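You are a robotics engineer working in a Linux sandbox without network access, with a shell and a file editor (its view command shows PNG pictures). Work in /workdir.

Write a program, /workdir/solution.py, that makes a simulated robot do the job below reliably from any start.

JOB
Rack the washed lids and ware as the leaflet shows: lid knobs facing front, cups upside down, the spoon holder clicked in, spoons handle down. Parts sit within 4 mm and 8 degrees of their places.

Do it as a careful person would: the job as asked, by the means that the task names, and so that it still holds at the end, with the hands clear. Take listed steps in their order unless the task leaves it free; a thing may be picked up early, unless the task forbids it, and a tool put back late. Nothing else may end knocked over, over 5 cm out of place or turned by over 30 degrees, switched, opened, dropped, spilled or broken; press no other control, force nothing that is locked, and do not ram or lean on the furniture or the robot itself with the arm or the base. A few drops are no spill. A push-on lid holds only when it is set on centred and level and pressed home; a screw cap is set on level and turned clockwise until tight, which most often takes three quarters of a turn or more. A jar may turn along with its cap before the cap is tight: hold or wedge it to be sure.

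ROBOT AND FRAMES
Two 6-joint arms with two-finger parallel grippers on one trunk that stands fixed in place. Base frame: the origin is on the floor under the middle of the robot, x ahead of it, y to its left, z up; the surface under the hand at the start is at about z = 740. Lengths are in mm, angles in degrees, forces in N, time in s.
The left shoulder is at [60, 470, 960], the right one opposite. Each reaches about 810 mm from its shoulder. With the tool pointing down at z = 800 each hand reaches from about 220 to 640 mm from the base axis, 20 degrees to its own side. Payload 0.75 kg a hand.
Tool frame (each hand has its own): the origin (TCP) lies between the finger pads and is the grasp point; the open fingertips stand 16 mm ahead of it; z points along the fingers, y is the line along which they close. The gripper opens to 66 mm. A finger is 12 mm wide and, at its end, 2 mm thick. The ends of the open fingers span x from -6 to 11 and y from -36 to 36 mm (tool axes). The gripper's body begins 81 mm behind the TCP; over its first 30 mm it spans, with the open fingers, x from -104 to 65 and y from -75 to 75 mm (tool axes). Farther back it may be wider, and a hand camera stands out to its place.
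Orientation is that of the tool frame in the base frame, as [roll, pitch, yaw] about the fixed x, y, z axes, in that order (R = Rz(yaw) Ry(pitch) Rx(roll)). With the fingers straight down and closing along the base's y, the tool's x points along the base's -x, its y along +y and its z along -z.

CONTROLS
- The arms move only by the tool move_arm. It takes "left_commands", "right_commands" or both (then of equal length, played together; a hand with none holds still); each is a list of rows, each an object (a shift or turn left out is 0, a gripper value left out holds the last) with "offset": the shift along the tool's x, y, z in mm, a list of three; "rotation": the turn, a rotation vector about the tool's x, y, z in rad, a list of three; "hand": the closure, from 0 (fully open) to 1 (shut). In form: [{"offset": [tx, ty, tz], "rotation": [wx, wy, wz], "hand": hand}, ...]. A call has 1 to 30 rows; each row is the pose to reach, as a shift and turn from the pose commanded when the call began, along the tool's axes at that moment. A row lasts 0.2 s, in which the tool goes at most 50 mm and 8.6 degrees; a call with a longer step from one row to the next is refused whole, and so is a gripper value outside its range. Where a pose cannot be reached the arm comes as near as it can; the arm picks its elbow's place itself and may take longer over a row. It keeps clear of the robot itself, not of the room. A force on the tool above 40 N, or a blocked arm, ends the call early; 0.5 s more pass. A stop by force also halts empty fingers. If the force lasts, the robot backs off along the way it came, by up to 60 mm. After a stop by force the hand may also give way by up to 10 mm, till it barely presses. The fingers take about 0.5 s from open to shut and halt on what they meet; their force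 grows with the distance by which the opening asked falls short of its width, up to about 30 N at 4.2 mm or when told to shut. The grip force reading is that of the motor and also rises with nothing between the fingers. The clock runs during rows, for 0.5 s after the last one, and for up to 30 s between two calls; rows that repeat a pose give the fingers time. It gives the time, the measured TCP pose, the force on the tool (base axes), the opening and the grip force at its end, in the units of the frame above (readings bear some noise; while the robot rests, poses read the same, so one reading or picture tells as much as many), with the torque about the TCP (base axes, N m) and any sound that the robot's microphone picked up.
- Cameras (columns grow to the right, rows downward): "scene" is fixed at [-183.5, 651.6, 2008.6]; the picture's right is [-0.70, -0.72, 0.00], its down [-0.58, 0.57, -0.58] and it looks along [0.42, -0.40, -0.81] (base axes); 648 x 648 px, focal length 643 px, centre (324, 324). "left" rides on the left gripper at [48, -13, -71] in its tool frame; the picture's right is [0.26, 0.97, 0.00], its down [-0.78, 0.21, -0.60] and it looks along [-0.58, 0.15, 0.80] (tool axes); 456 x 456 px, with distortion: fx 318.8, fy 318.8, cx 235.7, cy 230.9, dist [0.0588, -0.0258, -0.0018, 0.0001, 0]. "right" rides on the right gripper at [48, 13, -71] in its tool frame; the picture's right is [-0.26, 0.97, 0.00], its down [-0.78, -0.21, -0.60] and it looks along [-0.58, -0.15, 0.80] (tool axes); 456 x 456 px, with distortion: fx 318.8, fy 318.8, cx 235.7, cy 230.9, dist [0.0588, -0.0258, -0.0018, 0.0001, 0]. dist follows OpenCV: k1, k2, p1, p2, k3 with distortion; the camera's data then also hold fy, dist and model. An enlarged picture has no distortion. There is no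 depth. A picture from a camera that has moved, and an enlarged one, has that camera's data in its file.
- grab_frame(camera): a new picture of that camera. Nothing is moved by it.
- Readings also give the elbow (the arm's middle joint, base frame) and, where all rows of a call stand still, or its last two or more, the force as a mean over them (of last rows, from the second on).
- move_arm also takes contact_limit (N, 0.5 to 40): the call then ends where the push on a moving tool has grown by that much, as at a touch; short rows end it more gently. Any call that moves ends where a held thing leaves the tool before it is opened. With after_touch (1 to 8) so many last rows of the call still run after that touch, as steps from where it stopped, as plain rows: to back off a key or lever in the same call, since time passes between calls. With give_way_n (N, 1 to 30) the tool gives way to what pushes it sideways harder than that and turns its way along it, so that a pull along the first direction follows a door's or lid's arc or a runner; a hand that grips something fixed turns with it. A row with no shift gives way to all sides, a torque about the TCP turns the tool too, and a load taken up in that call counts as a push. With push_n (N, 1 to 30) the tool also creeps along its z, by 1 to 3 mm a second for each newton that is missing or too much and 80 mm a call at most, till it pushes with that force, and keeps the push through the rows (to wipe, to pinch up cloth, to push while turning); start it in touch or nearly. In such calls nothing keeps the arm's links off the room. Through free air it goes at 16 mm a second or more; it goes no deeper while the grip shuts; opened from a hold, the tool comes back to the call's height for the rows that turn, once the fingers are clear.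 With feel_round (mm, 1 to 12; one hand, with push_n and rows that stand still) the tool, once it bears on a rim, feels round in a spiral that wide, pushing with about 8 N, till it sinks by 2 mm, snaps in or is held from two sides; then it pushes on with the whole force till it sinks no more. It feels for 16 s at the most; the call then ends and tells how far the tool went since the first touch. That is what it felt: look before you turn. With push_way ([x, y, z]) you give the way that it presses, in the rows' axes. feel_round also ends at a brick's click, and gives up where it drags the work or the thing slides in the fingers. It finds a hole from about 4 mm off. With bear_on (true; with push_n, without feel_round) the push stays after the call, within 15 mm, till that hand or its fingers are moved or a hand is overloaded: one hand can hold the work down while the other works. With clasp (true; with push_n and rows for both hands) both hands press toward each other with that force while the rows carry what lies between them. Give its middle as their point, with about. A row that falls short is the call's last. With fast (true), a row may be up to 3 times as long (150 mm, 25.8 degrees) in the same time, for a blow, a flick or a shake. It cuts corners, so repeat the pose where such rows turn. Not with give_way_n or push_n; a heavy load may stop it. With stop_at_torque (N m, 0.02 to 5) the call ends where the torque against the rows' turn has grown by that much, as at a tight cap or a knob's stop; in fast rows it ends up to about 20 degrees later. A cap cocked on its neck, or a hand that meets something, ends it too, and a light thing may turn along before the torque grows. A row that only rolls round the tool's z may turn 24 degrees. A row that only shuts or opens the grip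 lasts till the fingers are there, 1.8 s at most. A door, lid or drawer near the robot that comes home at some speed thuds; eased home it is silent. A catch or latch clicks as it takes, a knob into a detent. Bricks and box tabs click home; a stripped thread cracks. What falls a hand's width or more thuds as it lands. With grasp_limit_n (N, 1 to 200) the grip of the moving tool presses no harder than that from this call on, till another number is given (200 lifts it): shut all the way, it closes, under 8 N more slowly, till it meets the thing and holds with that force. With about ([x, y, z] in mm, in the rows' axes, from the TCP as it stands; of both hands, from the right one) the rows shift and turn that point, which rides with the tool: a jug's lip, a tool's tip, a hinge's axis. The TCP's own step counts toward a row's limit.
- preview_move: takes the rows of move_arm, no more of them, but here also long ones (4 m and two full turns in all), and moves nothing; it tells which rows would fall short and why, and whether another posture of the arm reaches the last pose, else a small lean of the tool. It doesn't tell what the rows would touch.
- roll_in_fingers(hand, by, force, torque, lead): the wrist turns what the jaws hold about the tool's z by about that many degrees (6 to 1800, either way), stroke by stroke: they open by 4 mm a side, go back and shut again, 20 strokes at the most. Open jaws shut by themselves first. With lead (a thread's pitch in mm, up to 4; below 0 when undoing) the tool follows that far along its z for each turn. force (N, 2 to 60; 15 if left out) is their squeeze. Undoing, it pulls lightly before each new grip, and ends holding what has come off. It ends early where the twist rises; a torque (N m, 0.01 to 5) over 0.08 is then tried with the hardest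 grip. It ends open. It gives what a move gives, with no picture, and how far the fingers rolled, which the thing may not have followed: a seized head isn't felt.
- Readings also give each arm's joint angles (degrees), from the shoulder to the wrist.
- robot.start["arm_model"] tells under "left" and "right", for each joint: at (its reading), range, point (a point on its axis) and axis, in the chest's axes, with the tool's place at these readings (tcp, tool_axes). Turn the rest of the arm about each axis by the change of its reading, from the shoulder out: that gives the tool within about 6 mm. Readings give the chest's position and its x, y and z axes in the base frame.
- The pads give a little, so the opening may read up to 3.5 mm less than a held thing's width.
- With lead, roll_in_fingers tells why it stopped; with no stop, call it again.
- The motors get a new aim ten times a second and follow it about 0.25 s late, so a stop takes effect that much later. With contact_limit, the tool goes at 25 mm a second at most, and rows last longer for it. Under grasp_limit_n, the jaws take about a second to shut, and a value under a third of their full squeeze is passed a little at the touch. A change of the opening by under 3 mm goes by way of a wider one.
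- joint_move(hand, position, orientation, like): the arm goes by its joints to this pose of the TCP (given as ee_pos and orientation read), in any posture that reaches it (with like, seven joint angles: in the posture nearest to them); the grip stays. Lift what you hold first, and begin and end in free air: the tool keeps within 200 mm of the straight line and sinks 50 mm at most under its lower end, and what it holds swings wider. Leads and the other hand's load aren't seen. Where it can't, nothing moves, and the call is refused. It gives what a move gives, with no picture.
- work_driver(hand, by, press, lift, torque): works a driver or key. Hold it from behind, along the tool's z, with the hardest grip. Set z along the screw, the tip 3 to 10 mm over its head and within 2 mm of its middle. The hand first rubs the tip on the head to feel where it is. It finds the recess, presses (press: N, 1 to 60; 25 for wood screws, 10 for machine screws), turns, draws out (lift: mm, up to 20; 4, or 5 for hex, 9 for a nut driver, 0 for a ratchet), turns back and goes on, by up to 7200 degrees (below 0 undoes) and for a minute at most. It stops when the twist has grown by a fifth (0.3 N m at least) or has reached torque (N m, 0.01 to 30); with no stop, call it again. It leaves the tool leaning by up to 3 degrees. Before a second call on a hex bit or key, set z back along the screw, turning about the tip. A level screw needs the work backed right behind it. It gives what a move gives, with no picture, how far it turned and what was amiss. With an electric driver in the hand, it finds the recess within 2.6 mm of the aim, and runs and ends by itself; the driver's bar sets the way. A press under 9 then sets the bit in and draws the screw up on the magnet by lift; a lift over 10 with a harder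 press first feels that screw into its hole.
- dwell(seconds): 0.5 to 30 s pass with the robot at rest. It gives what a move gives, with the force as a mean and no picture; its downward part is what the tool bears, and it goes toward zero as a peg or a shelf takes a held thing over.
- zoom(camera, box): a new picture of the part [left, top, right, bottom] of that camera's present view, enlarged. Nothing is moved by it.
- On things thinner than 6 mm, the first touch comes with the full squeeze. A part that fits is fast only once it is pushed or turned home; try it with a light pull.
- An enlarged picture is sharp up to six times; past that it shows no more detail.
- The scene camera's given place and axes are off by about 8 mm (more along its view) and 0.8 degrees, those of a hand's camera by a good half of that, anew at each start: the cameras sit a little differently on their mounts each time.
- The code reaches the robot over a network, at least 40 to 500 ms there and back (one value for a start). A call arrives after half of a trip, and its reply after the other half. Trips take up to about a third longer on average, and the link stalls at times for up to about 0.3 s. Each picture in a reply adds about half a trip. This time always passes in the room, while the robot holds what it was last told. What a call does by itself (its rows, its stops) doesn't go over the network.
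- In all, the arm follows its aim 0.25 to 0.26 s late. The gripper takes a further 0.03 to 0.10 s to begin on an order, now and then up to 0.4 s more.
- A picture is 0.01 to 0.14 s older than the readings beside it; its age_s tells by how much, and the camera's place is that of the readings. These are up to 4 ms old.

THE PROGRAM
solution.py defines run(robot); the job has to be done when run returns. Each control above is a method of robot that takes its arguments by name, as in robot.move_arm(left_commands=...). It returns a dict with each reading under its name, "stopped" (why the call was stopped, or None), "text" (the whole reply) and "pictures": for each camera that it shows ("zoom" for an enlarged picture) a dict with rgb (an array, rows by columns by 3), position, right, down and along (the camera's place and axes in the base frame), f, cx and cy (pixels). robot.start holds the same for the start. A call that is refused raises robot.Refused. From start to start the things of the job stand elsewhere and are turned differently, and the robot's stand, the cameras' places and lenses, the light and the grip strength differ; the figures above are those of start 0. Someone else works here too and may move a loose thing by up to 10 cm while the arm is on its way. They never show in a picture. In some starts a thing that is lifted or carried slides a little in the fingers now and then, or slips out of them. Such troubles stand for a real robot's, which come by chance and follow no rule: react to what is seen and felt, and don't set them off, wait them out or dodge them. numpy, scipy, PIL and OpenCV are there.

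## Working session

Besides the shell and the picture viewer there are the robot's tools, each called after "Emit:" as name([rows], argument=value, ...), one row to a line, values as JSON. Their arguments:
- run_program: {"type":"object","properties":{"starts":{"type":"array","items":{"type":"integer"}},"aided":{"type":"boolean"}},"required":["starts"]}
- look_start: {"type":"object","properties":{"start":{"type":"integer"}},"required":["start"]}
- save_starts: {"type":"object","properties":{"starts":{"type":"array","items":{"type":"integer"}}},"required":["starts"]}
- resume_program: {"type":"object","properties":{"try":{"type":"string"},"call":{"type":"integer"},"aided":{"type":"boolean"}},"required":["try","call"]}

Start 0 reads:
time: 0.0
left_ee_pos: [315.5, 158.7, 1066.4]
left_orientation: [179.4, -0.5, 179.8]
left_ft_force: [1.1, -0.1, -1.0]
left_moment: [0.06, 0.01, 0.0]
left_width: 65.9
left_gripper_force: 0.0
left_joint angles: [50.6, 9.0, 0.0, 77.3, 0.0, 94.4, 50.3]
left_elbow: [127.0, 388.0, 1247.0]
right_ee_pos: [331.1, -121.6, 992.9]
right_orientation: [-179.3, -0.5, -179.8]
right_ft_force: [0.0, -0.7, -0.2]
right_moment: [-0.03, 0.03, 0.02]
right_width: 65.9
right_gripper_force: 0.0
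right_joint angles: [52.1, 17.4, 0.0, 79.5, 0.0, 84.0, 51.9]
right_elbow: [150.1, -354.1, 1229.0]
chest position: [-0.2, 0.0, 960.0]
chest axes: [[1.0, 0.0, 0.0], [0.0, 1.0, 0.0], [0.0, 0.0, 1.0]]
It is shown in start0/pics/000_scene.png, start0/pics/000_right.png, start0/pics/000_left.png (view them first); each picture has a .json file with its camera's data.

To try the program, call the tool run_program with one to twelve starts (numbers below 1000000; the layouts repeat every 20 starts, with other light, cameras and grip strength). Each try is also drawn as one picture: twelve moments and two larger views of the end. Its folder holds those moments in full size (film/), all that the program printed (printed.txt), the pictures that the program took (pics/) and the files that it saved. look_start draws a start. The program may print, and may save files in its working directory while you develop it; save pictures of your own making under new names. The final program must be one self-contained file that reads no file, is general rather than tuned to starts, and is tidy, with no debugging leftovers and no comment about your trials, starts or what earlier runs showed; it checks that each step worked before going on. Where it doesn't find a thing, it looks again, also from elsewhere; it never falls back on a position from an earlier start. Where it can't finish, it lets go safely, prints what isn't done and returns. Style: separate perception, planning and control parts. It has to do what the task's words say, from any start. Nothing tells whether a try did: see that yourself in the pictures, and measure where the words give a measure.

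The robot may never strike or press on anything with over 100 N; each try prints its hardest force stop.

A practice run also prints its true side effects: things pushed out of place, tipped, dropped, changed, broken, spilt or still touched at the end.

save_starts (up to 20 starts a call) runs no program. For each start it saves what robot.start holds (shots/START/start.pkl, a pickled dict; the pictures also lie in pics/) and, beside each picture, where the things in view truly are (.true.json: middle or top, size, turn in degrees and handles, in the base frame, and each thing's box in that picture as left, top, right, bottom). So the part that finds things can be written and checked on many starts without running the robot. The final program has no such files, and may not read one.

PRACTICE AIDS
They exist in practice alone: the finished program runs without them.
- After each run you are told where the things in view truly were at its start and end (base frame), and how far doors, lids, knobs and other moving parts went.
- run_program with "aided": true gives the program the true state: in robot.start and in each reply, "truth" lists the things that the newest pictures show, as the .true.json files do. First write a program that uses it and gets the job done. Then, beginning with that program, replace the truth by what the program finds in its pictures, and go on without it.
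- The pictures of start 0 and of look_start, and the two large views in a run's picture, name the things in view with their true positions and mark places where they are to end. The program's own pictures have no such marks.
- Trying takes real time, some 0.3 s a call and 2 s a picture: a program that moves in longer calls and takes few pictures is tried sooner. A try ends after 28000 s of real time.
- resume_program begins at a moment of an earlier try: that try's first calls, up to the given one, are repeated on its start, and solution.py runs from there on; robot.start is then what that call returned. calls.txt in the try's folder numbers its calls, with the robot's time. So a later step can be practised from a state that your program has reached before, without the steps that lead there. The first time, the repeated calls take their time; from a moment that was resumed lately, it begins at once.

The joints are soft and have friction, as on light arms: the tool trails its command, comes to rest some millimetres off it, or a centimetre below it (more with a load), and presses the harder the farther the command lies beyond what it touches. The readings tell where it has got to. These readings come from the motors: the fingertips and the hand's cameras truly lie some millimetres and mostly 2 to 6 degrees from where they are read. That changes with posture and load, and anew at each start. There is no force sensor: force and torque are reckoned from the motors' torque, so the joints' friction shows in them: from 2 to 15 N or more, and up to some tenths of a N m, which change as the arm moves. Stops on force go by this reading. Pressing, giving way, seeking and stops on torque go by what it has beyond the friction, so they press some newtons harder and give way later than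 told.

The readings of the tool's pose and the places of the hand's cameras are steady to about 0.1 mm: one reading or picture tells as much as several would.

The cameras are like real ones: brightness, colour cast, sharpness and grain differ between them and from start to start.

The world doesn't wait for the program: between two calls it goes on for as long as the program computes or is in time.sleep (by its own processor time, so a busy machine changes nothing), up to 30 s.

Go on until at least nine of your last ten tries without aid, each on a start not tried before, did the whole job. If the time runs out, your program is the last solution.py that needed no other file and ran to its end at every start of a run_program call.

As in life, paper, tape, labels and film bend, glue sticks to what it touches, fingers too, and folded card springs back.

```bash
cd /workdir; ls -laR . | head -50; cat start0/pics/*.json; nproc; free -g; python3 -V; pip list 2>/dev/null
```

```text
.:
total 16
drwxr-xr-x  4 agent agent 4096 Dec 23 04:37 .
drwxr-xr-x 22 root  root  4096 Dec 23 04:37 ..
drwxr-xr-x  2 agent agent 4096 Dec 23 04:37 pics
drwxr-xr-x  3 agent agent 4096 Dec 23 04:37 start0

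./pics:
total 8
drwxr-xr-x 2 agent agent 4096 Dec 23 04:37 .
drwxr-xr-x 4 agent agent 4096 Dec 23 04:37 ..

./start0:
total 12
drwxr-xr-x 3 agent agent 4096 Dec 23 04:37 .
drwxr-xr-x 4 agent agent 4096 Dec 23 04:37 ..
drwxr-xr-x 2 agent agent 4096 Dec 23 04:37 pics

./start0/pics:
total 1252
drwxr-xr-x 2 agent agent   4096 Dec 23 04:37 .
drwxr-xr-x 3 agent agent   4096 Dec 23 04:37 ..
-rw-r--r-- 1 agent agent    274 Jan  1  1970 000_left.json
-rw-r--r-- 1 agent agent 321958 Jan  1  1970 000_left.png
-rw-r--r-- 1 agent agent    278 Jan  1  1970 000_right.json
-rw-r--r-- 1 agent agent 275799 Jan  1  1970 000_right.png
-rw-r--r-- 1 agent agent    198 Jan  1  1970 000_scene.json
-rw-r--r-- 1 agent agent 658955 Jan  1  1970 000_scene.png
{"position": [267.5, 146.4, 1137.4], "right": [-0.2521, 0.9677, 0.0108], "down": [0.7813, 0.1969, 0.5923], "along": [0.571, 0.1578, -0.8056], "f": 318.8, "cx": 235.7, "cy": 230.9, "fy": 318.8, "dist": [0.0588, -0.0258, -0.0018, 0.0001, 0], "model": "radial", "age_s": 0.021}{"position": [282.8, -108.2, 1063.6], "right": [0.2532, 0.9673, -0.0149], "down": [0.7815, -0.1954, 0.5925], "along": [0.5702, -0.1618, -0.8054], "f": 318.8, "cx": 235.7, "cy": 230.9, "fy": 318.8, "dist": [0.0588, -0.0258, -0.0018, 0.0001, 0], "model": "radial", "age_s": 0.024}{"position": [-183.5, 651.6, 2008.6], "right": [-0.6967, -0.7174, 0.0], "down": [-0.5843, 0.5675, -0.5801], "along": [0.4162, -0.4041, -0.8145], "f": 643.4, "cx": 324.0, "cy": 324.0, "age_s": 0.042}2
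               total        used        free      shared  buff/cache   available
Mem:               3           0           3           0           0           3
Swap:              0           0           0
Python 3.13.15
```

View /workdir/start0/pics/000_scene.png

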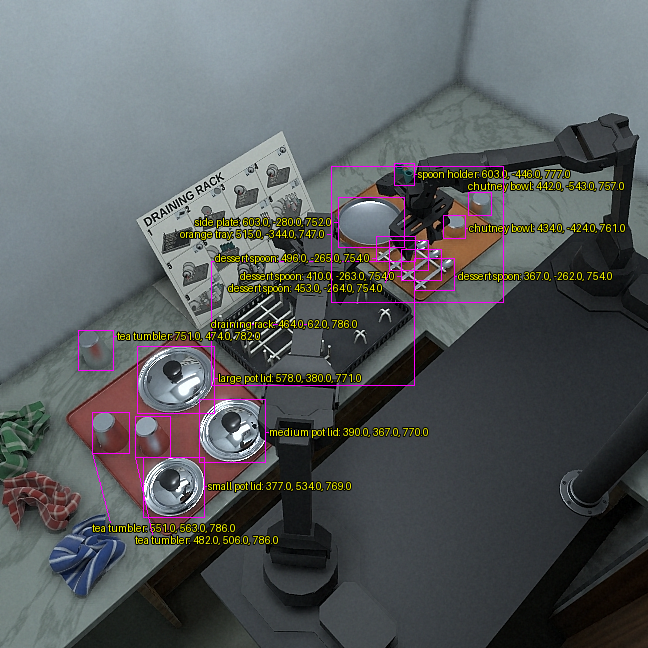

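View /workdir/start0/pics/000_right.png

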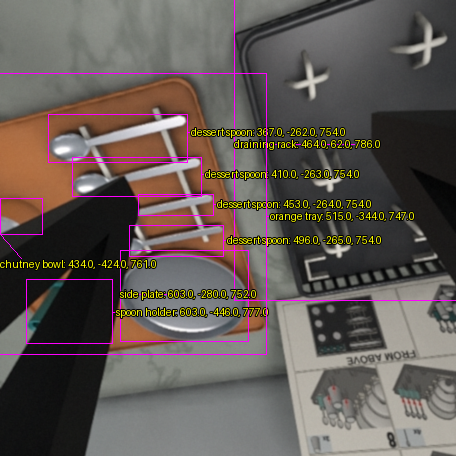

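View /workdir/start0/pics/000_left.png

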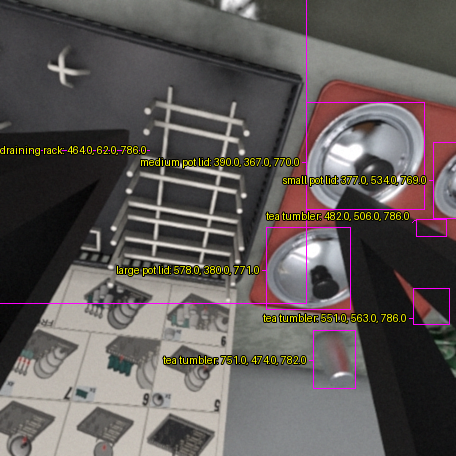

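Emit:
save_starts(starts=[0,1,2,3,4,5,6,7,8,9,10,11,12,13,14,15,16,17,18,19])

```text
shots/0: start.pkl, pics/000_scene.true.json, pics/000_right.true.json, pics/000_left.true.json
shots/1: start.pkl, pics/000_scene.true.json, pics/000_right.true.json, pics/000_left.true.json
shots/2: start.pkl, pics/000_scene.true.json, pics/000_right.true.json, pics/000_left.true.json
shots/3: start.pkl, pics/000_scene.true.json, pics/000_right.true.json, pics/000_left.true.json
shots/4: start.pkl, pics/000_scene.true.json, pics/000_right.true.json, pics/000_left.true.json
shots/5: start.pkl, pics/000_scene.true.json, pics/000_right.true.json, pics/000_left.true.json
shots/6: start.pkl, pics/000_scene.true.json, pics/000_right.true.json, pics/000_left.true.json
shots/7: start.pkl, pics/000_scene.true.json, pics/000_right.true.json, pics/000_left.true.json
shots/8: start.pkl, pics/000_scene.true.json, pics/000_right.true.json, pics/000_left.true.json
shots/9: start.pkl, pics/000_scene.true.json, pics/000_right.true.json, pics/000_left.true.json
shots/10: start.pkl, pics/000_scene.true.json, pics/000_right.true.json, pics/000_left.true.json
shots/11: start.pkl, pics/000_scene.true.json, pics/000_right.true.json, pics/000_left.true.json
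shots/12: start.pkl, pics/000_scene.true.json, pics/000_right.true.json, pics/000_left.true.json
shots/13: start.pkl, pics/000_scene.true.json, pics/000_right.true.json, pics/000_left.true.json
shots/14: start.pkl, pics/000_scene.true.json, pics/000_right.true.json, pics/000_left.true.json
shots/15: start.pkl, pics/000_scene.true.json, pics/000_right.true.json, pics/000_left.true.json
shots/16: start.pkl, pics/000_scene.true.json, pics/000_right.true.json, pics/000_left.true.json
shots/17: start.pkl, pics/000_scene.true.json, pics/000_right.true.json, pics/000_left.true.json
shots/18: start.pkl, pics/000_scene.true.json, pics/000_right.true.json, pics/000_left.true.json
shots/19: start.pkl, pics/000_scene.true.json, pics/000_right.true.json, pics/000_left.true.json
```

Emit:
look_start(start=1)

```text
time: 0.0
left_ee_pos: [373.6, 184.2, 989.0]
left_orientation: [179.5, -0.7, 179.9]
left_ft_force: [0.4, -0.2, -0.1]
left_moment: [-0.03, -0.05, 0.02]
left_width: 66.0
left_gripper_force: 0.1
left_joint angles: [42.3, 14.2, 0.0, 84.9, 0.1, 81.8, 42.1]
left_elbow: [157.0, 382.1, 1235.9]
right_ee_pos: [371.5, -188.3, 983.7]
right_orientation: [-179.4, -0.7, -179.8]
right_ft_force: [0.4, -0.2, 0.2]
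right_moment: [0.02, -0.03, 0.02]
right_width: 66.0
right_gripper_force: 0.1
right_joint angles: [42.1, 13.6, 0.0, 86.8, 0.1, 80.6, 41.8]
right_elbow: [154.9, -384.0, 1238.2]
chest position: [0.1, 0.0, 960.1]
chest axes: [[1.0, 0.0, 0.0], [0.0, 1.0, 0.0], [0.0, 0.0, 1.0]]
pictures: runs/002_start1/pics/000_scene.png, runs/002_start1/pics/000_right.png, runs/002_start1/pics/000_left.png
```

```bash
cd /workdir; cat shots/0/pics/000_scene.true.json; echo; ls shots/0/pics runs/*; python3 -c "
import pickle
d=pickle.load(open('shots/0/start.pkl','rb'))
for k,v in d.items():
    if k=='pictures':
        for c,p in v.items(): print(c,{a:(b if a!='rgb' else b.shape) for a,b in p.items()})
    else: print(k,repr(v))
"; python3 -c "import numpy,scipy,cv2,PIL;print(numpy.__version__,scipy.__version__,cv2.__version__,PIL.__version__)"; python3 -c "import matplotlib" ; python3 -c "import torch"; python3 -c "import mujoco"; which gcc g++ cc
```

```text
{"time_s": 0.0, "things": [{"name": "draining rack", "centre": [464.0, 62.0, 786.0], "size": [380.0, 300.0, 93.0], "yaw": -89.0, "tilt": 0, "foot_top_z": [740.0, 833.0], "box": [211, 261, 414, 385]}, {"name": "side plate", "centre": [603.0, -280.0, 752.0], "size": [176.0, 176.0, 16.0], "yaw": -91.0, "tilt": 0, "foot_top_z": [744.0, 760.0], "box": [338, 197, 404, 247]}, {"name": "large pot lid", "centre": [578.0, 380.0, 771.0], "size": [172.0, 172.0, 54.0], "yaw": -89.0, "tilt": 0, "foot_top_z": [744.0, 798.0], "handles": [[578.0, 380.0, 790.0]], "box": [137, 346, 214, 413]}, {"name": "medium pot lid", "centre": [390.0, 367.0, 770.0], "size": [148.0, 148.0, 52.0], "yaw": -89.0, "tilt": 0, "foot_top_z": [744.0, 796.0], "handles": [[390.0, 367.0, 788.0]], "box": [199, 399, 265, 462]}, {"name": "small pot lid", "centre": [377.0, 534.0,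 769.0], "size": [124.0, 124.0, 49.0], "yaw": -89.0, "tilt": 0, "foot_top_z": [744.0, 793.0], "handles": [[377.0, 534.0, 786.0]], "box": [143, 457, 204, 517]}, {"name": "tea tumbler", "centre": [751.0, 474.0, 782.0], "size": [62.0, 62.0, 85.0], "yaw": -30.0, "tilt": 0, "foot_top_z": [740.0, 825.0], "box": [78, 330, 113, 370]}, {"name": "tea tumbler", "centre": [551.0, 563.0, 786.0], "size": [62.0, 62.0, 85.0], "yaw": -89.0, "tilt": 0, "foot_top_z": [744.0, 829.0], "box": [92, 412, 129, 453]}, {"name": "tea tumbler", "centre": [482.0, 506.0, 786.0], "size": [62.0, 62.0, 85.0], "yaw": -89.0, "tilt": 0, "foot_top_z": [744.0, 829.0], "box": [135, 416, 170, 457]}, {"name": "chutney bowl", "centre": [434.0, -424.0, 761.0], "size": [58.0, 58.0, 34.0], "yaw": -33.0, "tilt": 0, "foot_top_z": [744.0, 778.0], "box": [443, 215, 465, 238]}, {"name": "chutney bowl", "centre": [442.0, -543.0, 757.0], "size": [58.0, 58.0, 34.0], "yaw": 129.0, "tilt": 0, "foot_top_z": [740.0, 774.0], "box": [468, 192, 491, 215]}, {"name": "dessert spoon", "centre": [367.0, -262.0, 754.0], "size": [141.0, 27.0, 6.0], "yaw": -91.0, "tilt": 0, "foot_top_z": [751.0, 757.0], "box": [414, 258, 454, 290]}, {"name": "dessert spoon", "centre": [410.0, -263.0, 754.0], "size": [141.0, 27.0, 6.0], "yaw": -91.0, "tilt": 0, "foot_top_z": [751.0, 757.0], "box": [401, 249, 441, 280]}, {"name": "dessert spoon", "centre": [453.0, -264.0, 754.0], "size": [141.0, 27.0, 6.0], "yaw": -91.0, "tilt": 0, "foot_top_z": [751.0, 757.0], "box": [389, 240, 428, 270]}, {"name": "dessert spoon", "centre": [496.0, -265.0, 754.0], "size": [141.0, 27.0, 6.0], "yaw": -91.0, "tilt": 0, "foot_top_z": [751.0, 757.0], "box": [376, 236, 415, 261]}, {"name": "spoon holder", "centre": [603.0, -446.0, 777.0], "size": [141.0, 27.0, 66.0], "yaw": -1.0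, "tilt": 0, "foot_top_z": [744.0, 810.0], "box": [394, 163, 414, 185]}, {"name": "orange tray", "centre": [515.0, -344.0, 747.0], "size": [330.0, 370.0, 14.0], "yaw": -91.0, "tilt": 0, "foot_top_z": [740.0, 754.0], "box": [331, 166, 503, 302]}]}
runs/002_start1:
pics

shots/0/pics:
000_left.json
000_left.png
000_left.true.json
000_right.json
000_right.png
000_right.true.json
000_scene.json
000_scene.png
000_scene.true.json
stopped None
text 'time: 0.0\nleft_ee_pos: [315.5, 158.7, 1066.4]\nleft_orientation: [179.4, -0.5, 179.8]\nleft_ft_force: [1.1, -0.1, -1.0]\nleft_moment: [0.06, 0.01, 0.0]\nleft_width: 65.9\nleft_gripper_force: 0.0\nleft_joint angles: [50.6, 9.0, 0.0, 77.3, 0.0, 94.4, 50.3]\nleft_elbow: [127.0, 388.0, 1247.0]\nright_ee_pos: [331.1, -121.6, 992.9]\nright_orientation: [-179.3, -0.5, -179.8]\nright_ft_force: [0.0, -0.7, -0.2]\nright_moment: [-0.03, 0.03, 0.02]\nright_width: 65.9\nright_gripper_force: 0.0\nright_joint angles: [52.1, 17.4, 0.0, 79.5, 0.0, 84.0, 51.9]\nright_elbow: [150.1, -354.1, 1229.0]\nchest position: [-0.2, 0.0, 960.0]\nchest axes: [[1.0, 0.0, 0.0], [0.0, 1.0, 0.0], [0.0, 0.0, 1.0]]'
time 0.0
left_ee_pos [315.5, 158.7, 1066.4]
left_orientation [179.4, -0.5, 179.8]
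left_ft_force [1.1, -0.1, -1.0]
left_moment [0.06, 0.01, 0.0]
left_width 65.9
left_gripper_force 0.0
left_joint angles [50.6, 9.0, 0.0, 77.3, 0.0, 94.4, 50.3]
left_elbow [127.0, 388.0, 1247.0]
right_ee_pos [331.1, -121.6, 992.9]
right_orientation [-179.3, -0.5, -179.8]
right_ft_force [0.0, -0.7, -0.2]
right_moment [-0.03, 0.03, 0.02]
right_width 65.9
right_gripper_force 0.0
right_joint angles [52.1, 17.4, 0.0, 79.5, 0.0, 84.0, 51.9]
right_elbow [150.1, -354.1, 1229.0]
chest position [-0.2, 0.0, 960.0]
chest axes [[1.0, 0.0, 0.0], [0.0, 1.0, 0.0], [0.0, 0.0, 1.0]]
scene {'position': array([-183.5,  651.6, 2008.6]), 'right': array([-0.6967, -0.7174,  0.    ]), 'down': array([-0.5843,  0.5675, -0.5801]), 'along': array([ 0.4162, -0.4041, -0.8145]), 'f': 643.4, 'cx': 324.0, 'cy': 324.0, 'age_s': 0.042, 'rgb': (648, 648, 3)}
right {'position': array([ 282.8, -108.2, 1063.6]), 'right': array([ 0.2532,  0.9673, -0.0149]), 'down': array([ 0.7815, -0.1954,  0.5925]), 'along': array([ 0.5702, -0.1618, -0.8054]), 'f': 318.8, 'cx': 235.7, 'cy': 230.9, 'fy': 318.8, 'dist': array([ 0.0588, -0.0258, -0.0018,  0.0001,  0.    ]), 'model': 'radial', 'age_s': 0.024, 'rgb': (456, 456, 3)}
left {'position': array([ 267.5,  146.4, 1137.4]), 'right': array([-0.2521,  0.9677,  0.0108]), 'down': array([0.7813, 0.1969, 0.5923]), 'along': array([ 0.571 ,  0.1578, -0.8056]), 'f': 318.8, 'cx': 235.7, 'cy': 230.9, 'fy': 318.8, 'dist': array([ 0.0588, -0.0258, -0.0018,  0.0001,  0.    ]), 'model': 'radial', 'age_s': 0.021, 'rgb': (456, 456, 3)}
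arm_model {'left': {'at': [50.6, 9.03, 0.0, 77.3, 0.02, 94.44, 50.32], 'range': [[-175.0, 175.0], [-104.0, 70.0], [0.0, 0.0], [2.0, 178.0], [-175.0, 175.0], [-105.0, 126.0], [-175.0, 175.0]], 'point': [[60.0, 470.0, -48.0], [60.0, 470.0, 0.0], [60.0, 470.0, 0.0], [127.2, 388.2, 286.9], [253.9, 233.9, 299.7], [317.2, 156.8, 306.1], [316.3, 157.9, 201.4]], 'axis': [[0.0, 0.0, -1.0], [0.7728, 0.6347, 0.0], [0.0, 0.0, 0.0], [0.7728, 0.6347, 0.0], [-0.6334, 0.7712, -0.0639], [0.7728, 0.6347, -0.0004], [0.0089, -0.0102, 0.9999]], 'slides': [False, False, False, False, False, False, False], 'tcp': [315.5, 158.8, 106.4], 'tool_axes': [[-1.0, 0.004, 0.0081], [0.0041, 0.9999, 0.0102], [-0.0081, 0.0102, -0.9999]]}, 'right': {'at': [52.14, 17.37, 0.0, 79.51, 0.01, 84.01, 51.93], 'range': [[-175.0, 175.0], [-104.0, 70.0], [0.0, 0.0], [2.0, 178.0], [-175.0, 175.0], [-105.0, 126.0], [-175.0, 175.0]], 'point': [[60.0, -470.0, -48.0], [60.0, -470.0, 0.0], [60.0, -470.0, 0.0], [149.9, -354.4, 268.5], [271.7, -197.6, 244.6], [332.6, -119.2, 232.6], [331.6, -120.5, 127.8]], 'axis': [[0.0, 0.0, 1.0], [-0.7896, 0.6137, 0.0], [0.0, 0.0, 0.0], [-0.7896, 0.6137, 0.0], [0.6093, 0.7839, -0.1199], [-0.7895, 0.6137, 0.0002], [-0.0097, -0.0122, -0.9999]], 'slides': [False, False, False, False, False, False, False], 'tcp': [330.8, -121.7, 32.8], 'tool_axes': [[-1.0, -0.0028, 0.009], [-0.003, 0.9999, -0.0121], [-0.0089, -0.0122, -0.9999]]}}
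2.3.5 1.16.1 4.12.0 12.3.0Traceback (most recent call last):
  File "<string>", line 1, in <module>
    import matplotlib
ModuleNotFoundError: No module named 'matplotlib'
Traceback (most recent call last):
  File "<string>", line 1, in <module>
    import torch
ModuleNotFoundError: No module named 'torch'
which: no gcc in (/usr/local/sbin:/usr/local/bin:/usr/sbin:/usr/bin:/sbin:/bin)
which: no g++ in (/usr/local/sbin:/usr/local/bin:/usr/sbin:/usr/bin:/sbin:/bin)
which: no cc in (/usr/local/sbin:/usr/local/bin:/usr/sbin:/usr/bin:/sbin:/bin)
```

View /workdir/runs/002_start1/pics/000_scene.png

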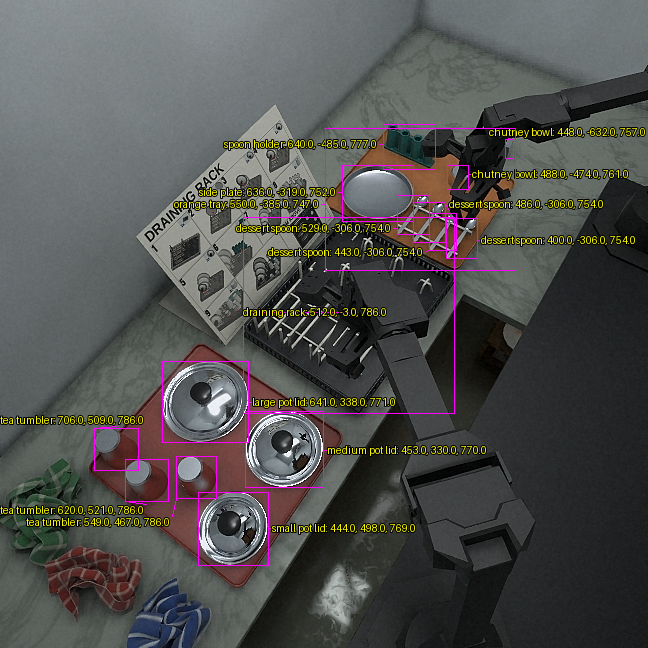

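```bash
cd /workdir; python3 - <<'E'
import json,glob
for s in range(20):
    t={}
    for c in ('scene','left','right'):
        for th in json.load(open(f'shots/{s}/pics/000_{c}.true.json'))['things']:
            t[(th['name'],tuple(th['centre']))]=th
    print('---',s)
    print('; '.join(f"{k[0]} {[int(x) for x in k[1]]} y{int(v['yaw'])} s{[int(x) for x in v['size']]}" for k,v in t.items()))
E
python3 - <<'E'
from PIL import Image
W=Image.new('RGB',(648*3,648*2))
for k in range(4):
    W=Image.new('RGB',(648*3,648*2))
    for i in range(6):
        s=k*6+i
        if s<20: W.paste(Image.open(f'/workdir/shots/{s}/pics/000_scene.png'),(648*(i%3),648*(i//3)))
    W.save(f'/tmp/m{k}.png')
E
```

```text
--- 0
draining rack [464, 62, 786] y-89 s[380, 300, 93]; side plate [603, -280, 752] y-91 s[176, 176, 16]; large pot lid [578, 380, 771] y-89 s[172, 172, 54]; medium pot lid [390, 367, 770] y-89 s[148, 148, 52]; small pot lid [377, 534, 769] y-89 s[124, 124, 49]; tea tumbler [751, 474, 782] y-30 s[62, 62, 85]; tea tumbler [551, 563, 786] y-89 s[62, 62, 85]; tea tumbler [482, 506, 786] y-89 s[62, 62, 85]; chutney bowl [434, -424, 761] y-33 s[58, 58, 34]; chutney bowl [442, -543, 757] y129 s[58, 58, 34]; dessert spoon [367, -262, 754] y-91 s[141, 27, 6]; dessert spoon [410, -263, 754] y-91 s[141, 27, 6]; dessert spoon [453, -264, 754] y-91 s[141, 27, 6]; dessert spoon [496, -265, 754] y-91 s[141, 27, 6]; spoon holder [603, -446, 777] y-1 s[141, 27, 66]; orange tray [515, -344, 747] y-91 s[330, 370, 14]
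--- 1
draining rack [512, -3, 786] y-92 s[380, 300, 93]; side plate [636, -319, 752] y-90 s[176, 176, 16]; large pot lid [641, 338, 771] y-90 s[172, 172, 54]; medium pot lid [453, 330, 770] y-90 s[148, 148, 52]; small pot lid [444, 498, 769] y-90 s[124, 124, 49]; tea tumbler [706, 509, 786] y75 s[62, 62, 85]; tea tumbler [620, 521, 786] y-90 s[62, 62, 85]; tea tumbler [549, 467, 786] y-90 s[62, 62, 85]; chutney bowl [448, -632, 757] y149 s[58, 58, 34]; chutney bowl [488, -474, 761] y-179 s[58, 58, 34]; dessert spoon [400, -306, 754] y-90 s[141, 27, 6]; dessert spoon [443, -306, 754] y-90 s[141, 27, 6]; dessert spoon [486, -306, 754] y-90 s[141, 27, 6]; dessert spoon [529, -306, 754] y-90 s[141, 27, 6]; spoon holder [640, -485, 777] y0 s[141, 27, 66]; orange tray [550, -385, 747] y-90 s[330, 370, 14]
--- 2
draining rack [521, 45, 786] y-92 s[380, 300, 93]; side plate [649, -283, 752] y-90 s[176, 176, 16]; large pot lid [671, 377, 771] y-91 s[172, 172, 54]; medium pot lid [483, 371, 770] y-91 s[148, 148, 52]; small pot lid [476, 539, 769] y-91 s[124, 124, 49]; tea tumbler [721, 514, 786] y-91 s[62, 62, 85]; tea tumbler [651, 561, 786] y-91 s[62, 62, 85]; tea tumbler [580, 507, 786] y-91 s[62, 62, 85]; chutney bowl [456, -442, 761] y72 s[58, 58, 34]; chutney bowl [327, -239, 757] y151 s[58, 58, 34]; dessert spoon [413, -270, 754] y-90 s[141, 27, 6]; dessert spoon [456, -270, 754] y-90 s[141, 27, 6]; dessert spoon [499, -270, 754] y-90 s[141, 27, 6]; dessert spoon [542, -270, 754] y-90 s[141, 27, 6]; spoon holder [653, -449, 777] y0 s[141, 27, 66]; orange tray [563, -349, 747] y-90 s[330, 370, 14]
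--- 3
draining rack [520, -50, 786] y-90 s[380, 300, 93]; side plate [636, -369, 752] y-90 s[176, 176, 16]; large pot lid [638, 267, 771] y-90 s[172, 172, 54]; medium pot lid [450, 257, 770] y-90 s[148, 148, 52]; small pot lid [440, 425, 769] y-90 s[124, 124, 49]; tea tumbler [685, 405, 786] y-90 s[62, 62, 85]; tea tumbler [573, 531, 782] y102 s[62, 62, 85]; tea tumbler [545, 395, 786] y-90 s[62, 62, 85]; chutney bowl [423, -568, 761] y-176 s[58, 58, 34]; chutney bowl [672, -652, 757] y-111 s[58, 58, 34]; dessert spoon [400, -356, 754] y-90 s[141, 27, 6]; dessert spoon [443, -356, 754] y-90 s[141, 27, 6]; dessert spoon [486, -356, 754] y-90 s[141, 27, 6]; dessert spoon [529, -356, 754] y-90 s[141, 27, 6]; spoon holder [640, -535, 777] y0 s[141, 27, 66]; red tray [550, 335, 745] y-90 s[330, 370, 11]
--- 4
draining rack [491, 8, 786] y-90 s[380, 300, 93]; side plate [636, -319, 752] y-90 s[176, 176, 16]; large pot lid [646, 340, 771] y-93 s[172, 172, 54]; medium pot lid [458, 341, 770] y-93 s[148, 148, 52]; small pot lid [458, 510, 769] y-93 s[124, 124, 49]; tea tumbler [701, 475, 786] y-93 s[62, 62, 85]; tea tumbler [634, 524, 786] y-93 s[62, 62, 85]; tea tumbler [561, 473, 786] y-93 s[62, 62, 85]; chutney bowl [413, -583, 757] y168 s[58, 58, 34]; chutney bowl [445, -430, 761] y77 s[58, 58, 34]; dessert spoon [400, -306, 754] y-90 s[141, 27, 6]; dessert spoon [443, -306, 754] y-90 s[141, 27, 6]; dessert spoon [486, -306, 754] y-90 s[141, 27, 6]; dessert spoon [529, -305, 754] y-90 s[141, 27, 6]; spoon holder [640, -485, 777] y0 s[141, 27, 66]; red tray [562, 413, 745] y-93 s[330, 370, 11]
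--- 5Traceback (most recent call last):
  File "<stdin>", line 8, in <module>
  File "<stdin>", line 8, in <genexpr>
KeyError: 'yaw'
```

View /tmp/m0.png

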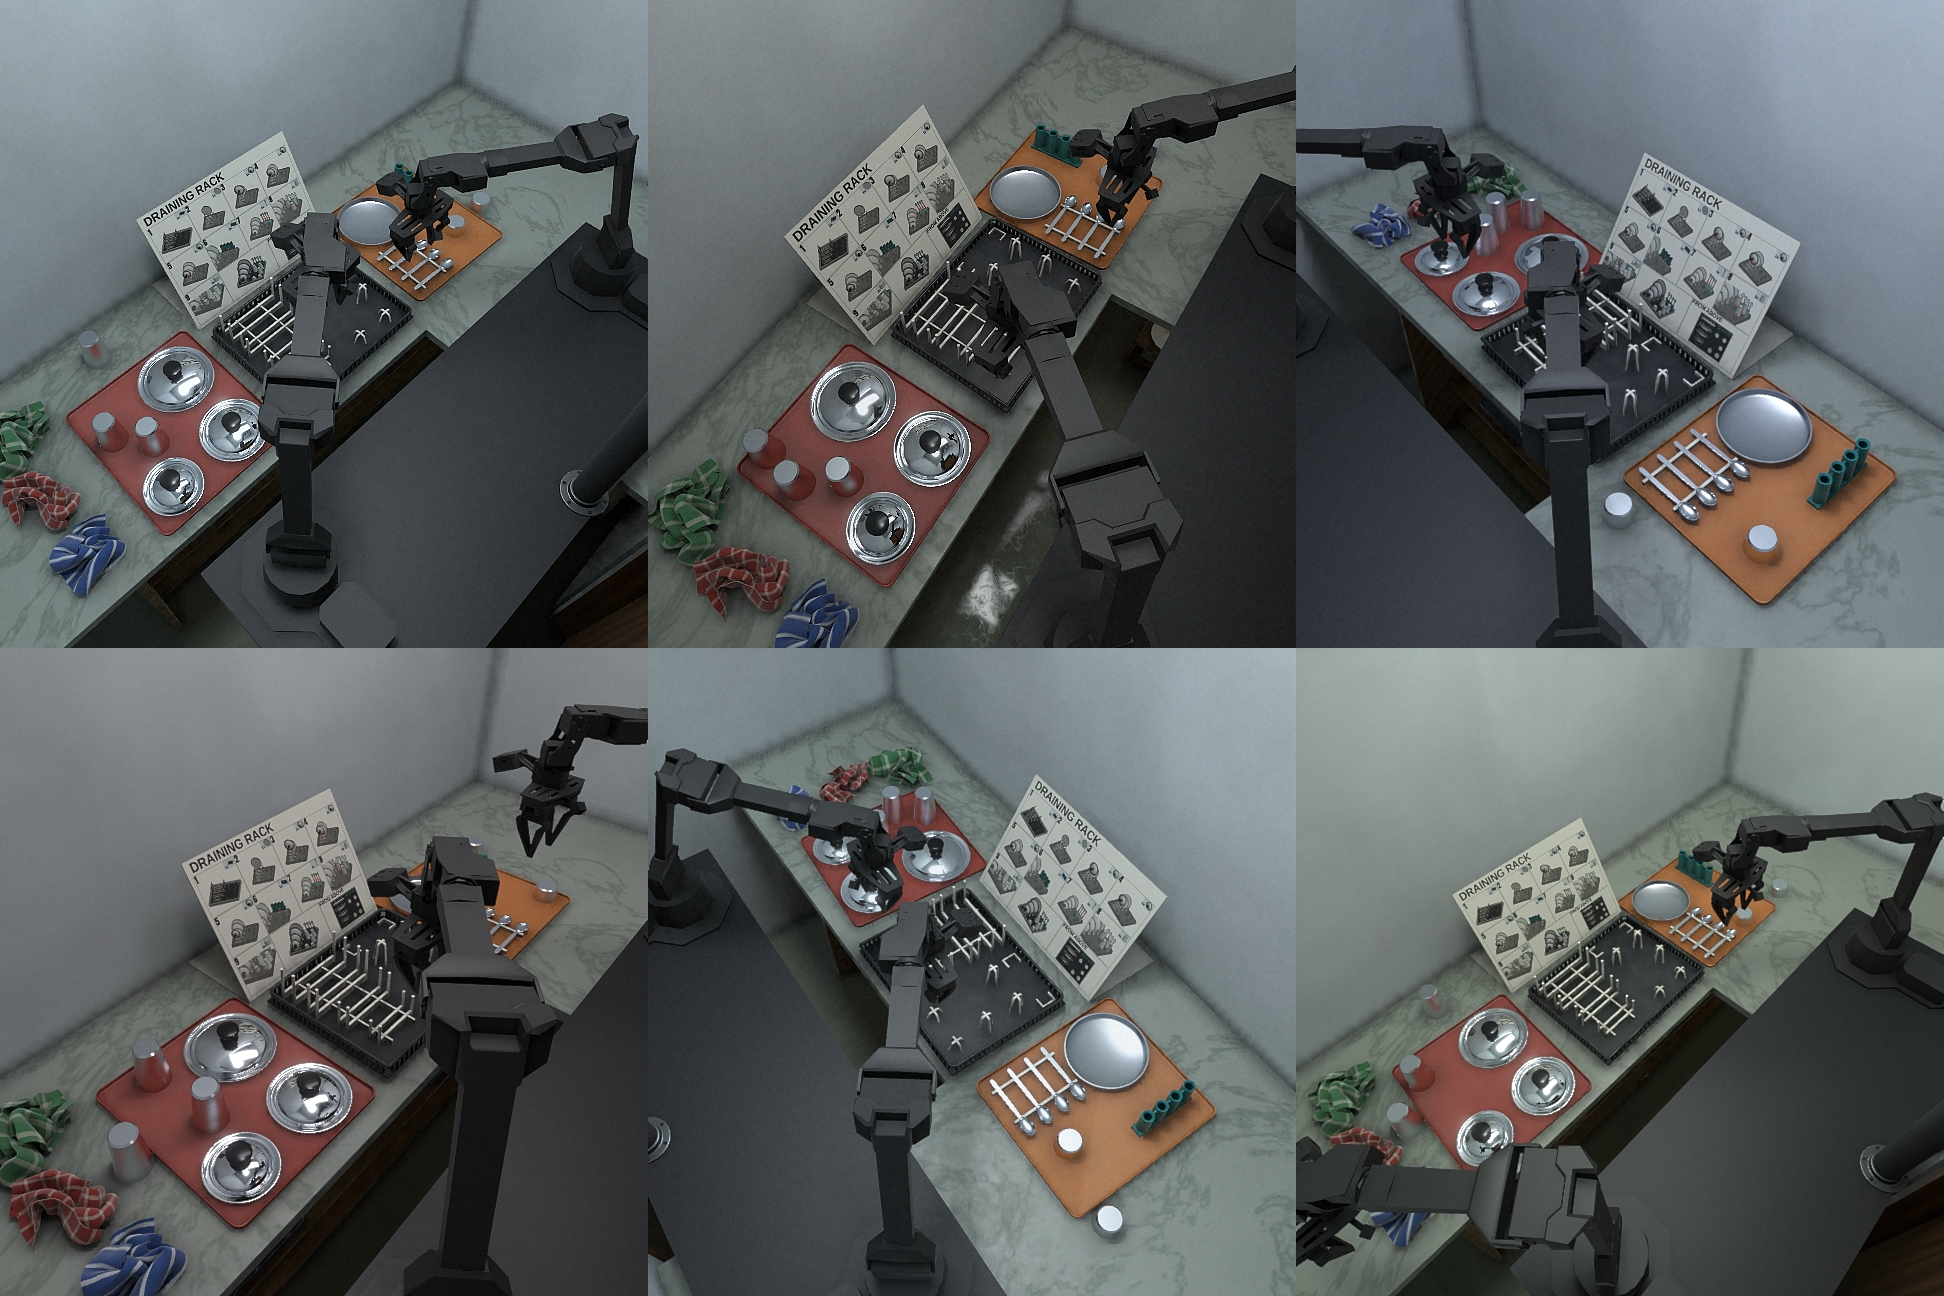

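```bash
cd /workdir; python3 - <<'E'
import json,glob,pickle
ab={'draining rack':'R','side plate':'P','large pot lid':'LL','medium pot lid':'ML','small pot lid':'SL','tea tumbler':'T','chutney bowl':'B','dessert spoon':'S','spoon holder':'H'}
odd=set()
for s in range(20):
    t={}
    for c in ('scene','left','right'):
        for th in json.load(open(f'shots/{s}/pics/000_{c}.true.json'))['things']:
            if 'yaw' not in th: odd.add(json.dumps(th)); continue
            t[(th['name'],tuple(th['centre']))]=th
    d=pickle.load(open(f'shots/{s}/start.pkl','rb'))
    if s>=5: print(s,' '.join(f"{ab.get(k[0],k[0])}({k[1][0]:.0f},{k[1][1]:.0f},{v['foot_top_z'][0]:.0f}"+(f",y{int(v['yaw'])}" if k[0] in('draining rack','spoon holder') or 'tray' in k[0] else '')+")" for k,v in t.items()))
    print('    cam',s,d['pictures']['scene']['position'],d['pictures']['scene']['f'],'L',d['left_ee_pos'],'R',d['right_ee_pos'], d['arm_model']['left']['point'][1], d['chest position'])
print(list(odd)[:3])
E
```

```text
    cam 0 [-183.5  651.6 2008.6] 643.4 L [315.5, 158.7, 1066.4] R [331.1, -121.6, 992.9] [60.0, 470.0, 0.0] [-0.2, 0.0, 960.0]
    cam 1 [ 197.4  549.3 1782.6] 555.5 L [373.6, 184.2, 989.0] R [371.5, -188.3, 983.7] [60.0, 470.0, 0.0] [0.1, 0.0, 960.1]
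    cam 2 [-172.  -787.5 1885.9] 788.6 L [352.5, 224.7, 1048.2] R [342.3, -82.7, 994.6] [60.0, 470.0, 0.0] [0.0, -0.1, 959.9]
    cam 3 [  -9.3  726.1 1593.8] 620.5 L [330.1, 125.5, 1009.5] R [346.9, -233.1, 1068.6] [60.0, 470.0, 0.0] [-0.1, -0.1, 960.0]
    cam 4 [  27.9 -707.3 2076.6] 705.9 L [388.6, 149.3, 961.4] R [333.7, -112.1, 1015.8] [60.0, 470.0, 0.0] [0.1, -0.0, 960.0]
5 R(512,-3,740,y-89) P(636,-319,744) LL(623,326,744) ML(435,324,744) SL(432,492,744) T(802,376,740) T(655,513,744) T(577,593,740) B(412,-431,744) B(406,-610,740) S(400,-306,751) S(443,-306,751) S(486,-306,751) S(529,-306,751) H(640,-485,744,y0)
    cam 5 [ -47.4  545.6 1827.5] 495.3 L [331.6, 709.7, 1010.2] R [311.3, -167.2, 1045.2] [60.0, 470.0, 0.0] [0.0, 0.0, 959.9]
6 R(445,40,740,y-90) P(586,-269,744) LL(584,376,744) ML(396,367,744) SL(386,535,744) T(617,560,744) T(732,327,740) T(503,570,744) B(472,-429,744) B(486,-557,740) S(350,-256,751) S(393,-256,751) S(436,-256,751) S(479,-256,751) H(590,-435,744,y0) orange tray(500,-335,740,y-90)
    cam 6 [ 146.6 -135.8 1932.8] 477.2 L [315.7, 158.1, 1052.1] R [320.1, -147.4, 1021.2] [60.0, 470.0, 0.0] [0.1, 0.1, 960.0]
7 R(528,20,740,y-89) P(636,-319,744) LL(637,336,744) ML(449,337,744) SL(449,505,744) T(704,516,744) T(625,520,744) T(552,469,744) B(534,-617,740) B(404,-608,740) S(400,-306,751) S(443,-306,751) S(486,-306,751) S(529,-306,751) H(630,-466,744,y170) orange tray(550,-385,740,y-90)
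    cam 7 [ -30.2  605.  1659.1] 440.1 L [325.7, 136.3, 1050.7] R [317.1, -155.8, 1050.7] [60.0, 470.0, 0.0] [0.1, -0.2, 959.9]
8 R(524,0,740,y-87) P(636,-319,744) LL(636,334,744) ML(448,325,744) SL(439,493,744) T(809,449,740) T(674,488,744) T(544,463,744) B(407,-433,744) B(475,-511,744) S(400,-306,751) S(443,-306,751) S(486,-306,751) S(529,-306,751) H(640,-485,744,y0)
    cam 8 [ 191.7  532.  1764.2] 514.2 L [332.2, 118.1, 1049.1] R [314.8, -160.1, 1081.3] [60.0, 470.0, 0.0] [-0.2, 0.0, 959.9]
9 R(520,52,740,y-91) P(617,-298,744) LL(619,381,744) ML(431,376,744) SL(425,544,744) T(808,485,740) T(648,579,744) T(529,511,744) B(396,-446,744) B(483,-439,744) S(381,-294,751) S(424,-293,751) S(467,-291,751) S(510,-289,751) H(628,-464,744,y2) red tray(533,451,740,y-91)
    cam 9 [ 214.1 -653.8 1597.6] 541.5 L [361.8, 208.6, 1031.1] R [341.6, -86.2, 1027.9] [60.0, 470.0, 0.0] [-0.0, -0.1, 960.1]
10 R(471,50,740,y-88) P(586,-269,744) LL(563,372,744) ML(375,362,744) SL(365,530,744) T(749,336,740) T(540,555,744) T(725,523,740) B(467,-458,744) B(396,-555,740) S(350,-256,751) S(393,-256,751) S(436,-256,751) S(479,-256,751) H(590,-435,744,y0) orange tray(500,-335,740,y-90)
    cam 10 [ 128.7 -721.1 1662.6] 529.7 L [320.0, 149.7, 1060.4] R [325.1, -137.5, 1051.7] [60.0, 470.0, 0.0] [-0.0, -0.1, 960.0]
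11 R(521,-32,740,y-89) P(636,-369,744) LL(623,289,744) ML(434,282,744) SL(427,450,744) T(672,426,744) T(602,472,744) T(531,418,744) B(576,-660,740) B(497,-475,744) S(400,-356,751) S(443,-356,751) S(486,-356,751) S(529,-356,751) H(657,-553,744,y-21) red tray(536,358,740,y-91)
    cam 11 [ -34.   667.7 1526.6] 524.5 L [321.6, 145.8, 1043.5] R [267.1, -109.5, 1077.2] [60.0, 470.0, 0.0] [0.0, -0.2, 960.2]
12 R(466,37,740,y-91) P(586,-269,744) LL(582,385,744) ML(394,372,744) SL(382,540,744) T(628,523,744) T(557,567,744) T(762,447,740) B(450,-431,744) B(660,-536,740) S(350,-256,751) S(393,-256,751) S(436,-256,751) S(479,-256,751) H(590,-435,744,y0) red tray(493,452,740,y-89)
    cam 12 [ 160.6  659.1 1745. ] 523.6 L [349.9, 227.5, 994.6] R [335.3, -108.4, 1001.3] [60.0, 470.0, 0.0] [-0.1, 0.2, 959.8]
13 R(514,-98,740,y-93) P(660,-430,744) LL(662,228,744) ML(474,222,744) SL(468,390,744) T(717,375,744) T(632,493,740) T(619,386,744) B(486,-623,744) B(517,-537,744) S(425,-409,751) S(468,-410,751) S(511,-412,751) S(554,-413,751) H(659,-596,744,y-2)
    cam 13 [ -67.  -593.8 1649.3] 542.2 L [275.2, 87.5, 1077.3] R [368.2, -195.3, 1031.2] [60.0, 470.0, 0.0] [-0.2, 0.1, 959.8]
14 R(453,-45,740,y-90) P(586,-369,744) LL(576,279,744) ML(387,273,744) SL(381,441,744) T(736,281,740) T(556,463,744) T(485,409,744) B(432,-674,740) B(426,-498,744) S(350,-356,751) S(393,-356,751) S(436,-356,751) S(479,-356,751) H(590,-535,744,y0)
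    cam 14 [-194.3 -866.1 1949.3] 784.6 L [277.0, 81.2, 1077.4] R [259.4, -127.5, 1080.9] [60.0, 470.0, 0.0] [0.1, -0.2, 959.9]
15 R(509,-199,740,y-87) P(657,-549,744) LL(638,117,744) ML(450,107,744) SL(440,275,744) T(696,271,744) T(659,384,740) T(545,245,744) B(463,-728,744) B(340,-627,740) S(423,-513,751) S(466,-517,751) S(509,-521,751) S(552,-525,751) H(645,-714,744,y-5) red tray(550,185,740,y-90)
    cam 15 [-113.2 -942.5 1467.3] 586.6 L [350.7, 35.0, 990.4] R [330.3, -322.7, 1080.8] [60.0, 470.0, 0.0] [0.1, 0.1, 960.0]
16 R(510,-48,740,y-94) P(636,-369,744) LL(638,267,744) ML(450,257,744) SL(440,425,744) T(785,390,740) T(615,450,744) T(545,395,744) B(418,-494,744) B(417,-634,740) S(400,-356,751) S(443,-356,751) S(486,-356,751) S(529,-356,751) H(640,-535,744,y0) red tray(550,335,740,y-90)
    cam 16 [ 183.9 -701.4 1754. ] 487.8 L [332.7, 118.3, 1045.4] R [320.1, -148.5, 1034.5] [60.0, 470.0, 0.0] [0.0, -0.0, 960.0]
17 R(474,57,740,y-91) P(586,-269,744) LL(588,367,744) ML(400,357,744) SL(390,525,744) T(771,344,740) T(630,521,744) T(495,495,744) B(391,-431,744) B(565,-559,740) S(350,-256,751) S(393,-256,751) S(436,-256,751) S(479,-256,751) H(590,-435,744,y0)
    cam 17 [ 123.2  825.9 1495.4] 584.0 L [317.0, 155.2, 1055.2] R [273.9, -90.3, 1085.7] [60.0, 470.0, 0.0] [0.1, 0.0, 960.0]
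18 R(457,-138,740,y-87) P(596,-478,744) LL(593,179,744) ML(405,183,744) SL(407,351,744) T(650,313,744) T(584,363,744) T(510,313,744) B(273,-632,740) B(393,-624,744) S(360,-469,751) S(403,-468,751) S(446,-468,751) S(489,-467,751) H(615,-658,744,y154) orange tray(511,-546,740,y-89)
    cam 18 [ 137.9  441.5 1785.8] 565.1 L [284.4, 46.9, 1042.0] R [342.9, -307.7, 1019.2] [60.0, 470.0, 0.0] [0.0, 0.0, 960.1]
19 R(519,-104,740,y-94) P(655,-435,744) LL(638,217,744) ML(450,207,744) SL(440,375,744) T(685,355,744) T(574,490,740) T(589,371,744) B(522,-592,744) B(324,-600,740) S(419,-415,751) S(462,-416,751) S(505,-417,751) S(548,-419,751) H(646,-581,744,y4) red tray(550,285,740,y-90)
    cam 19 [ 165.2  622.1 1738.9] 691.9 L [348.0, 53.7, 999.5] R [301.0, -185.4, 1076.9] [60.0, 470.0, 0.0] [0.0, -0.2, 960.0]
['{"name": "blue glass cloth", "centre": [431.0, 677.0, 760.0], "corners": [[386.0, 629.0, 749.0], [472.0, 615.0, 753.0], [469.0, 727.0, 776.0], [379.0, 733.0, 754.0]], "top_z": 797.0, "own_corners": [[472.0, 615.0, 753.0], [401.0, 653.0, 741.0], [393.0, 718.0, 741.0], [487.0, 690.0, 757.0]], "lies_open": 0.21, "box": [75, 518, 139, 599]}', '{"name": "blue glass cloth", "centre": [431.0, 677.0, 760.0], "corners": [[386.0, 629.0, 749.0], [472.0, 615.0, 753.0], [469.0, 727.0, 776.0], [379.0, 733.0, 754.0]], "top_z": 797.0, "own_corners": [[472.0, 615.0, 753.0], [401.0, 653.0, 741.0], [393.0, 718.0, 741.0], [487.0, 690.0, 757.0]], "lies_open": 0.21, "box": [123, 112, 246, 218]}', '{"name": "blue glass cloth", "centre": [431.0, 677.0, 760.0], "corners": [[386.0, 629.0, 749.0], [472.0, 615.0, 753.0], [469.0, 727.0, 776.0], [379.0, 733.0, 754.0]], "top_z": 797.0, "own_corners": [[472.0, 615.0, 753.0], [401.0, 653.0, 741.0], [393.0, 718.0, 741.0], [487.0, 690.0, 757.0]], "lies_open":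 0.21}']
```

```bash
mkdir -p /workdir/dev; cd /workdir; cat > dev/base0.py <<'E'
import numpy as np, math
from scipy.spatial.transform import Rotation as Rot
def R_of(rpy): return Rot.from_euler('xyz', rpy, degrees=True).as_matrix()
DOWN=np.diag([-1.,1,-1])
def Rz(a): return Rot.from_euler('z',a,degrees=True).as_matrix()
def Ry(a): return Rot.from_euler('y',a,degrees=True).as_matrix()
def Rx(a): return Rot.from_euler('x',a,degrees=True).as_matrix()
class Arm:
    def __init__(s,robot,side):
        s.robot=robot; s.side=side
        s.p=np.array(robot.start[side+'_ee_pos'],float); s.R=R_of(robot.start[side+'_orientation'])
    def go(s,p,R,hand=None,step=40,**kw):
        p=np.array(p,float)
        while True:
            d=s.R.T@(p-s.p); w=Rot.from_matrix(s.R.T@R).as_rotvec()
            n=max(1,math.ceil(np.linalg.norm(d)/step),math.ceil(np.degrees(np.linalg.norm(w))/8))
            m=min(n,30)
            rows=[dict(offset=(d*(i+1)/n).tolist(),rotation=(w*(i+1)/n).tolist()) for i in range(m)]
            if hand is not None:
                for r in rows: r['hand']=hand
            r=s.robot.move_arm(**{s.side+'_commands':rows},**kw)
            s.p=s.p+s.R@(d*m/n); s.R=s.R@Rot.from_rotvec(w*m/n).as_matrix()
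            if m==n or r['stopped']: return r
E
cat dev/base0.py > solution.py; cat >> solution.py <<'E'
def run(robot):
    L=Arm(robot,'left'); Rr=Arm(robot,'right')
    r=L.go([300,450,1050],DOWN); print(r['text']); print(r['pictures'].keys())
    r=Rr.go([300,-450,1050],DOWN); print(r['text'])
    r=robot.grab_frame(camera='scene'); print(r['text'])
    r=robot.zoom(camera='scene',box=[130,120,340,330]); print(r['text'], {k:{a:(b if a!='rgb' else b.shape) for a,b in v.items()} for k,v in r['pictures'].items()})
    r=robot.zoom(camera='scene',box=[200,230,420,400]);print(r['text'], {k:{a:(b if a!='rgb' else b.shape) for a,b in v.items()} for k,v in r['pictures'].items()})
    r=robot.zoom(camera='scene',box=[320,140,510,330])
    r=robot.zoom(camera='scene',box=[60,320,280,540])
    r=Rr.go([400,40,1000],Ry(-30)@DOWN); print(r['text'])
    r=robot.grab_frame(camera='right')
    for y in (0,114,228):
        for x in (60,174,288):
            r=robot.zoom(camera='right',box=[x,y+60,x+130,y+190])
    print(r['text'], {k:{a:(b if a!='rgb' else b.shape) for a,b in v.items()} for k,v in r['pictures'].items()})
E
```

```text
(no output)
```

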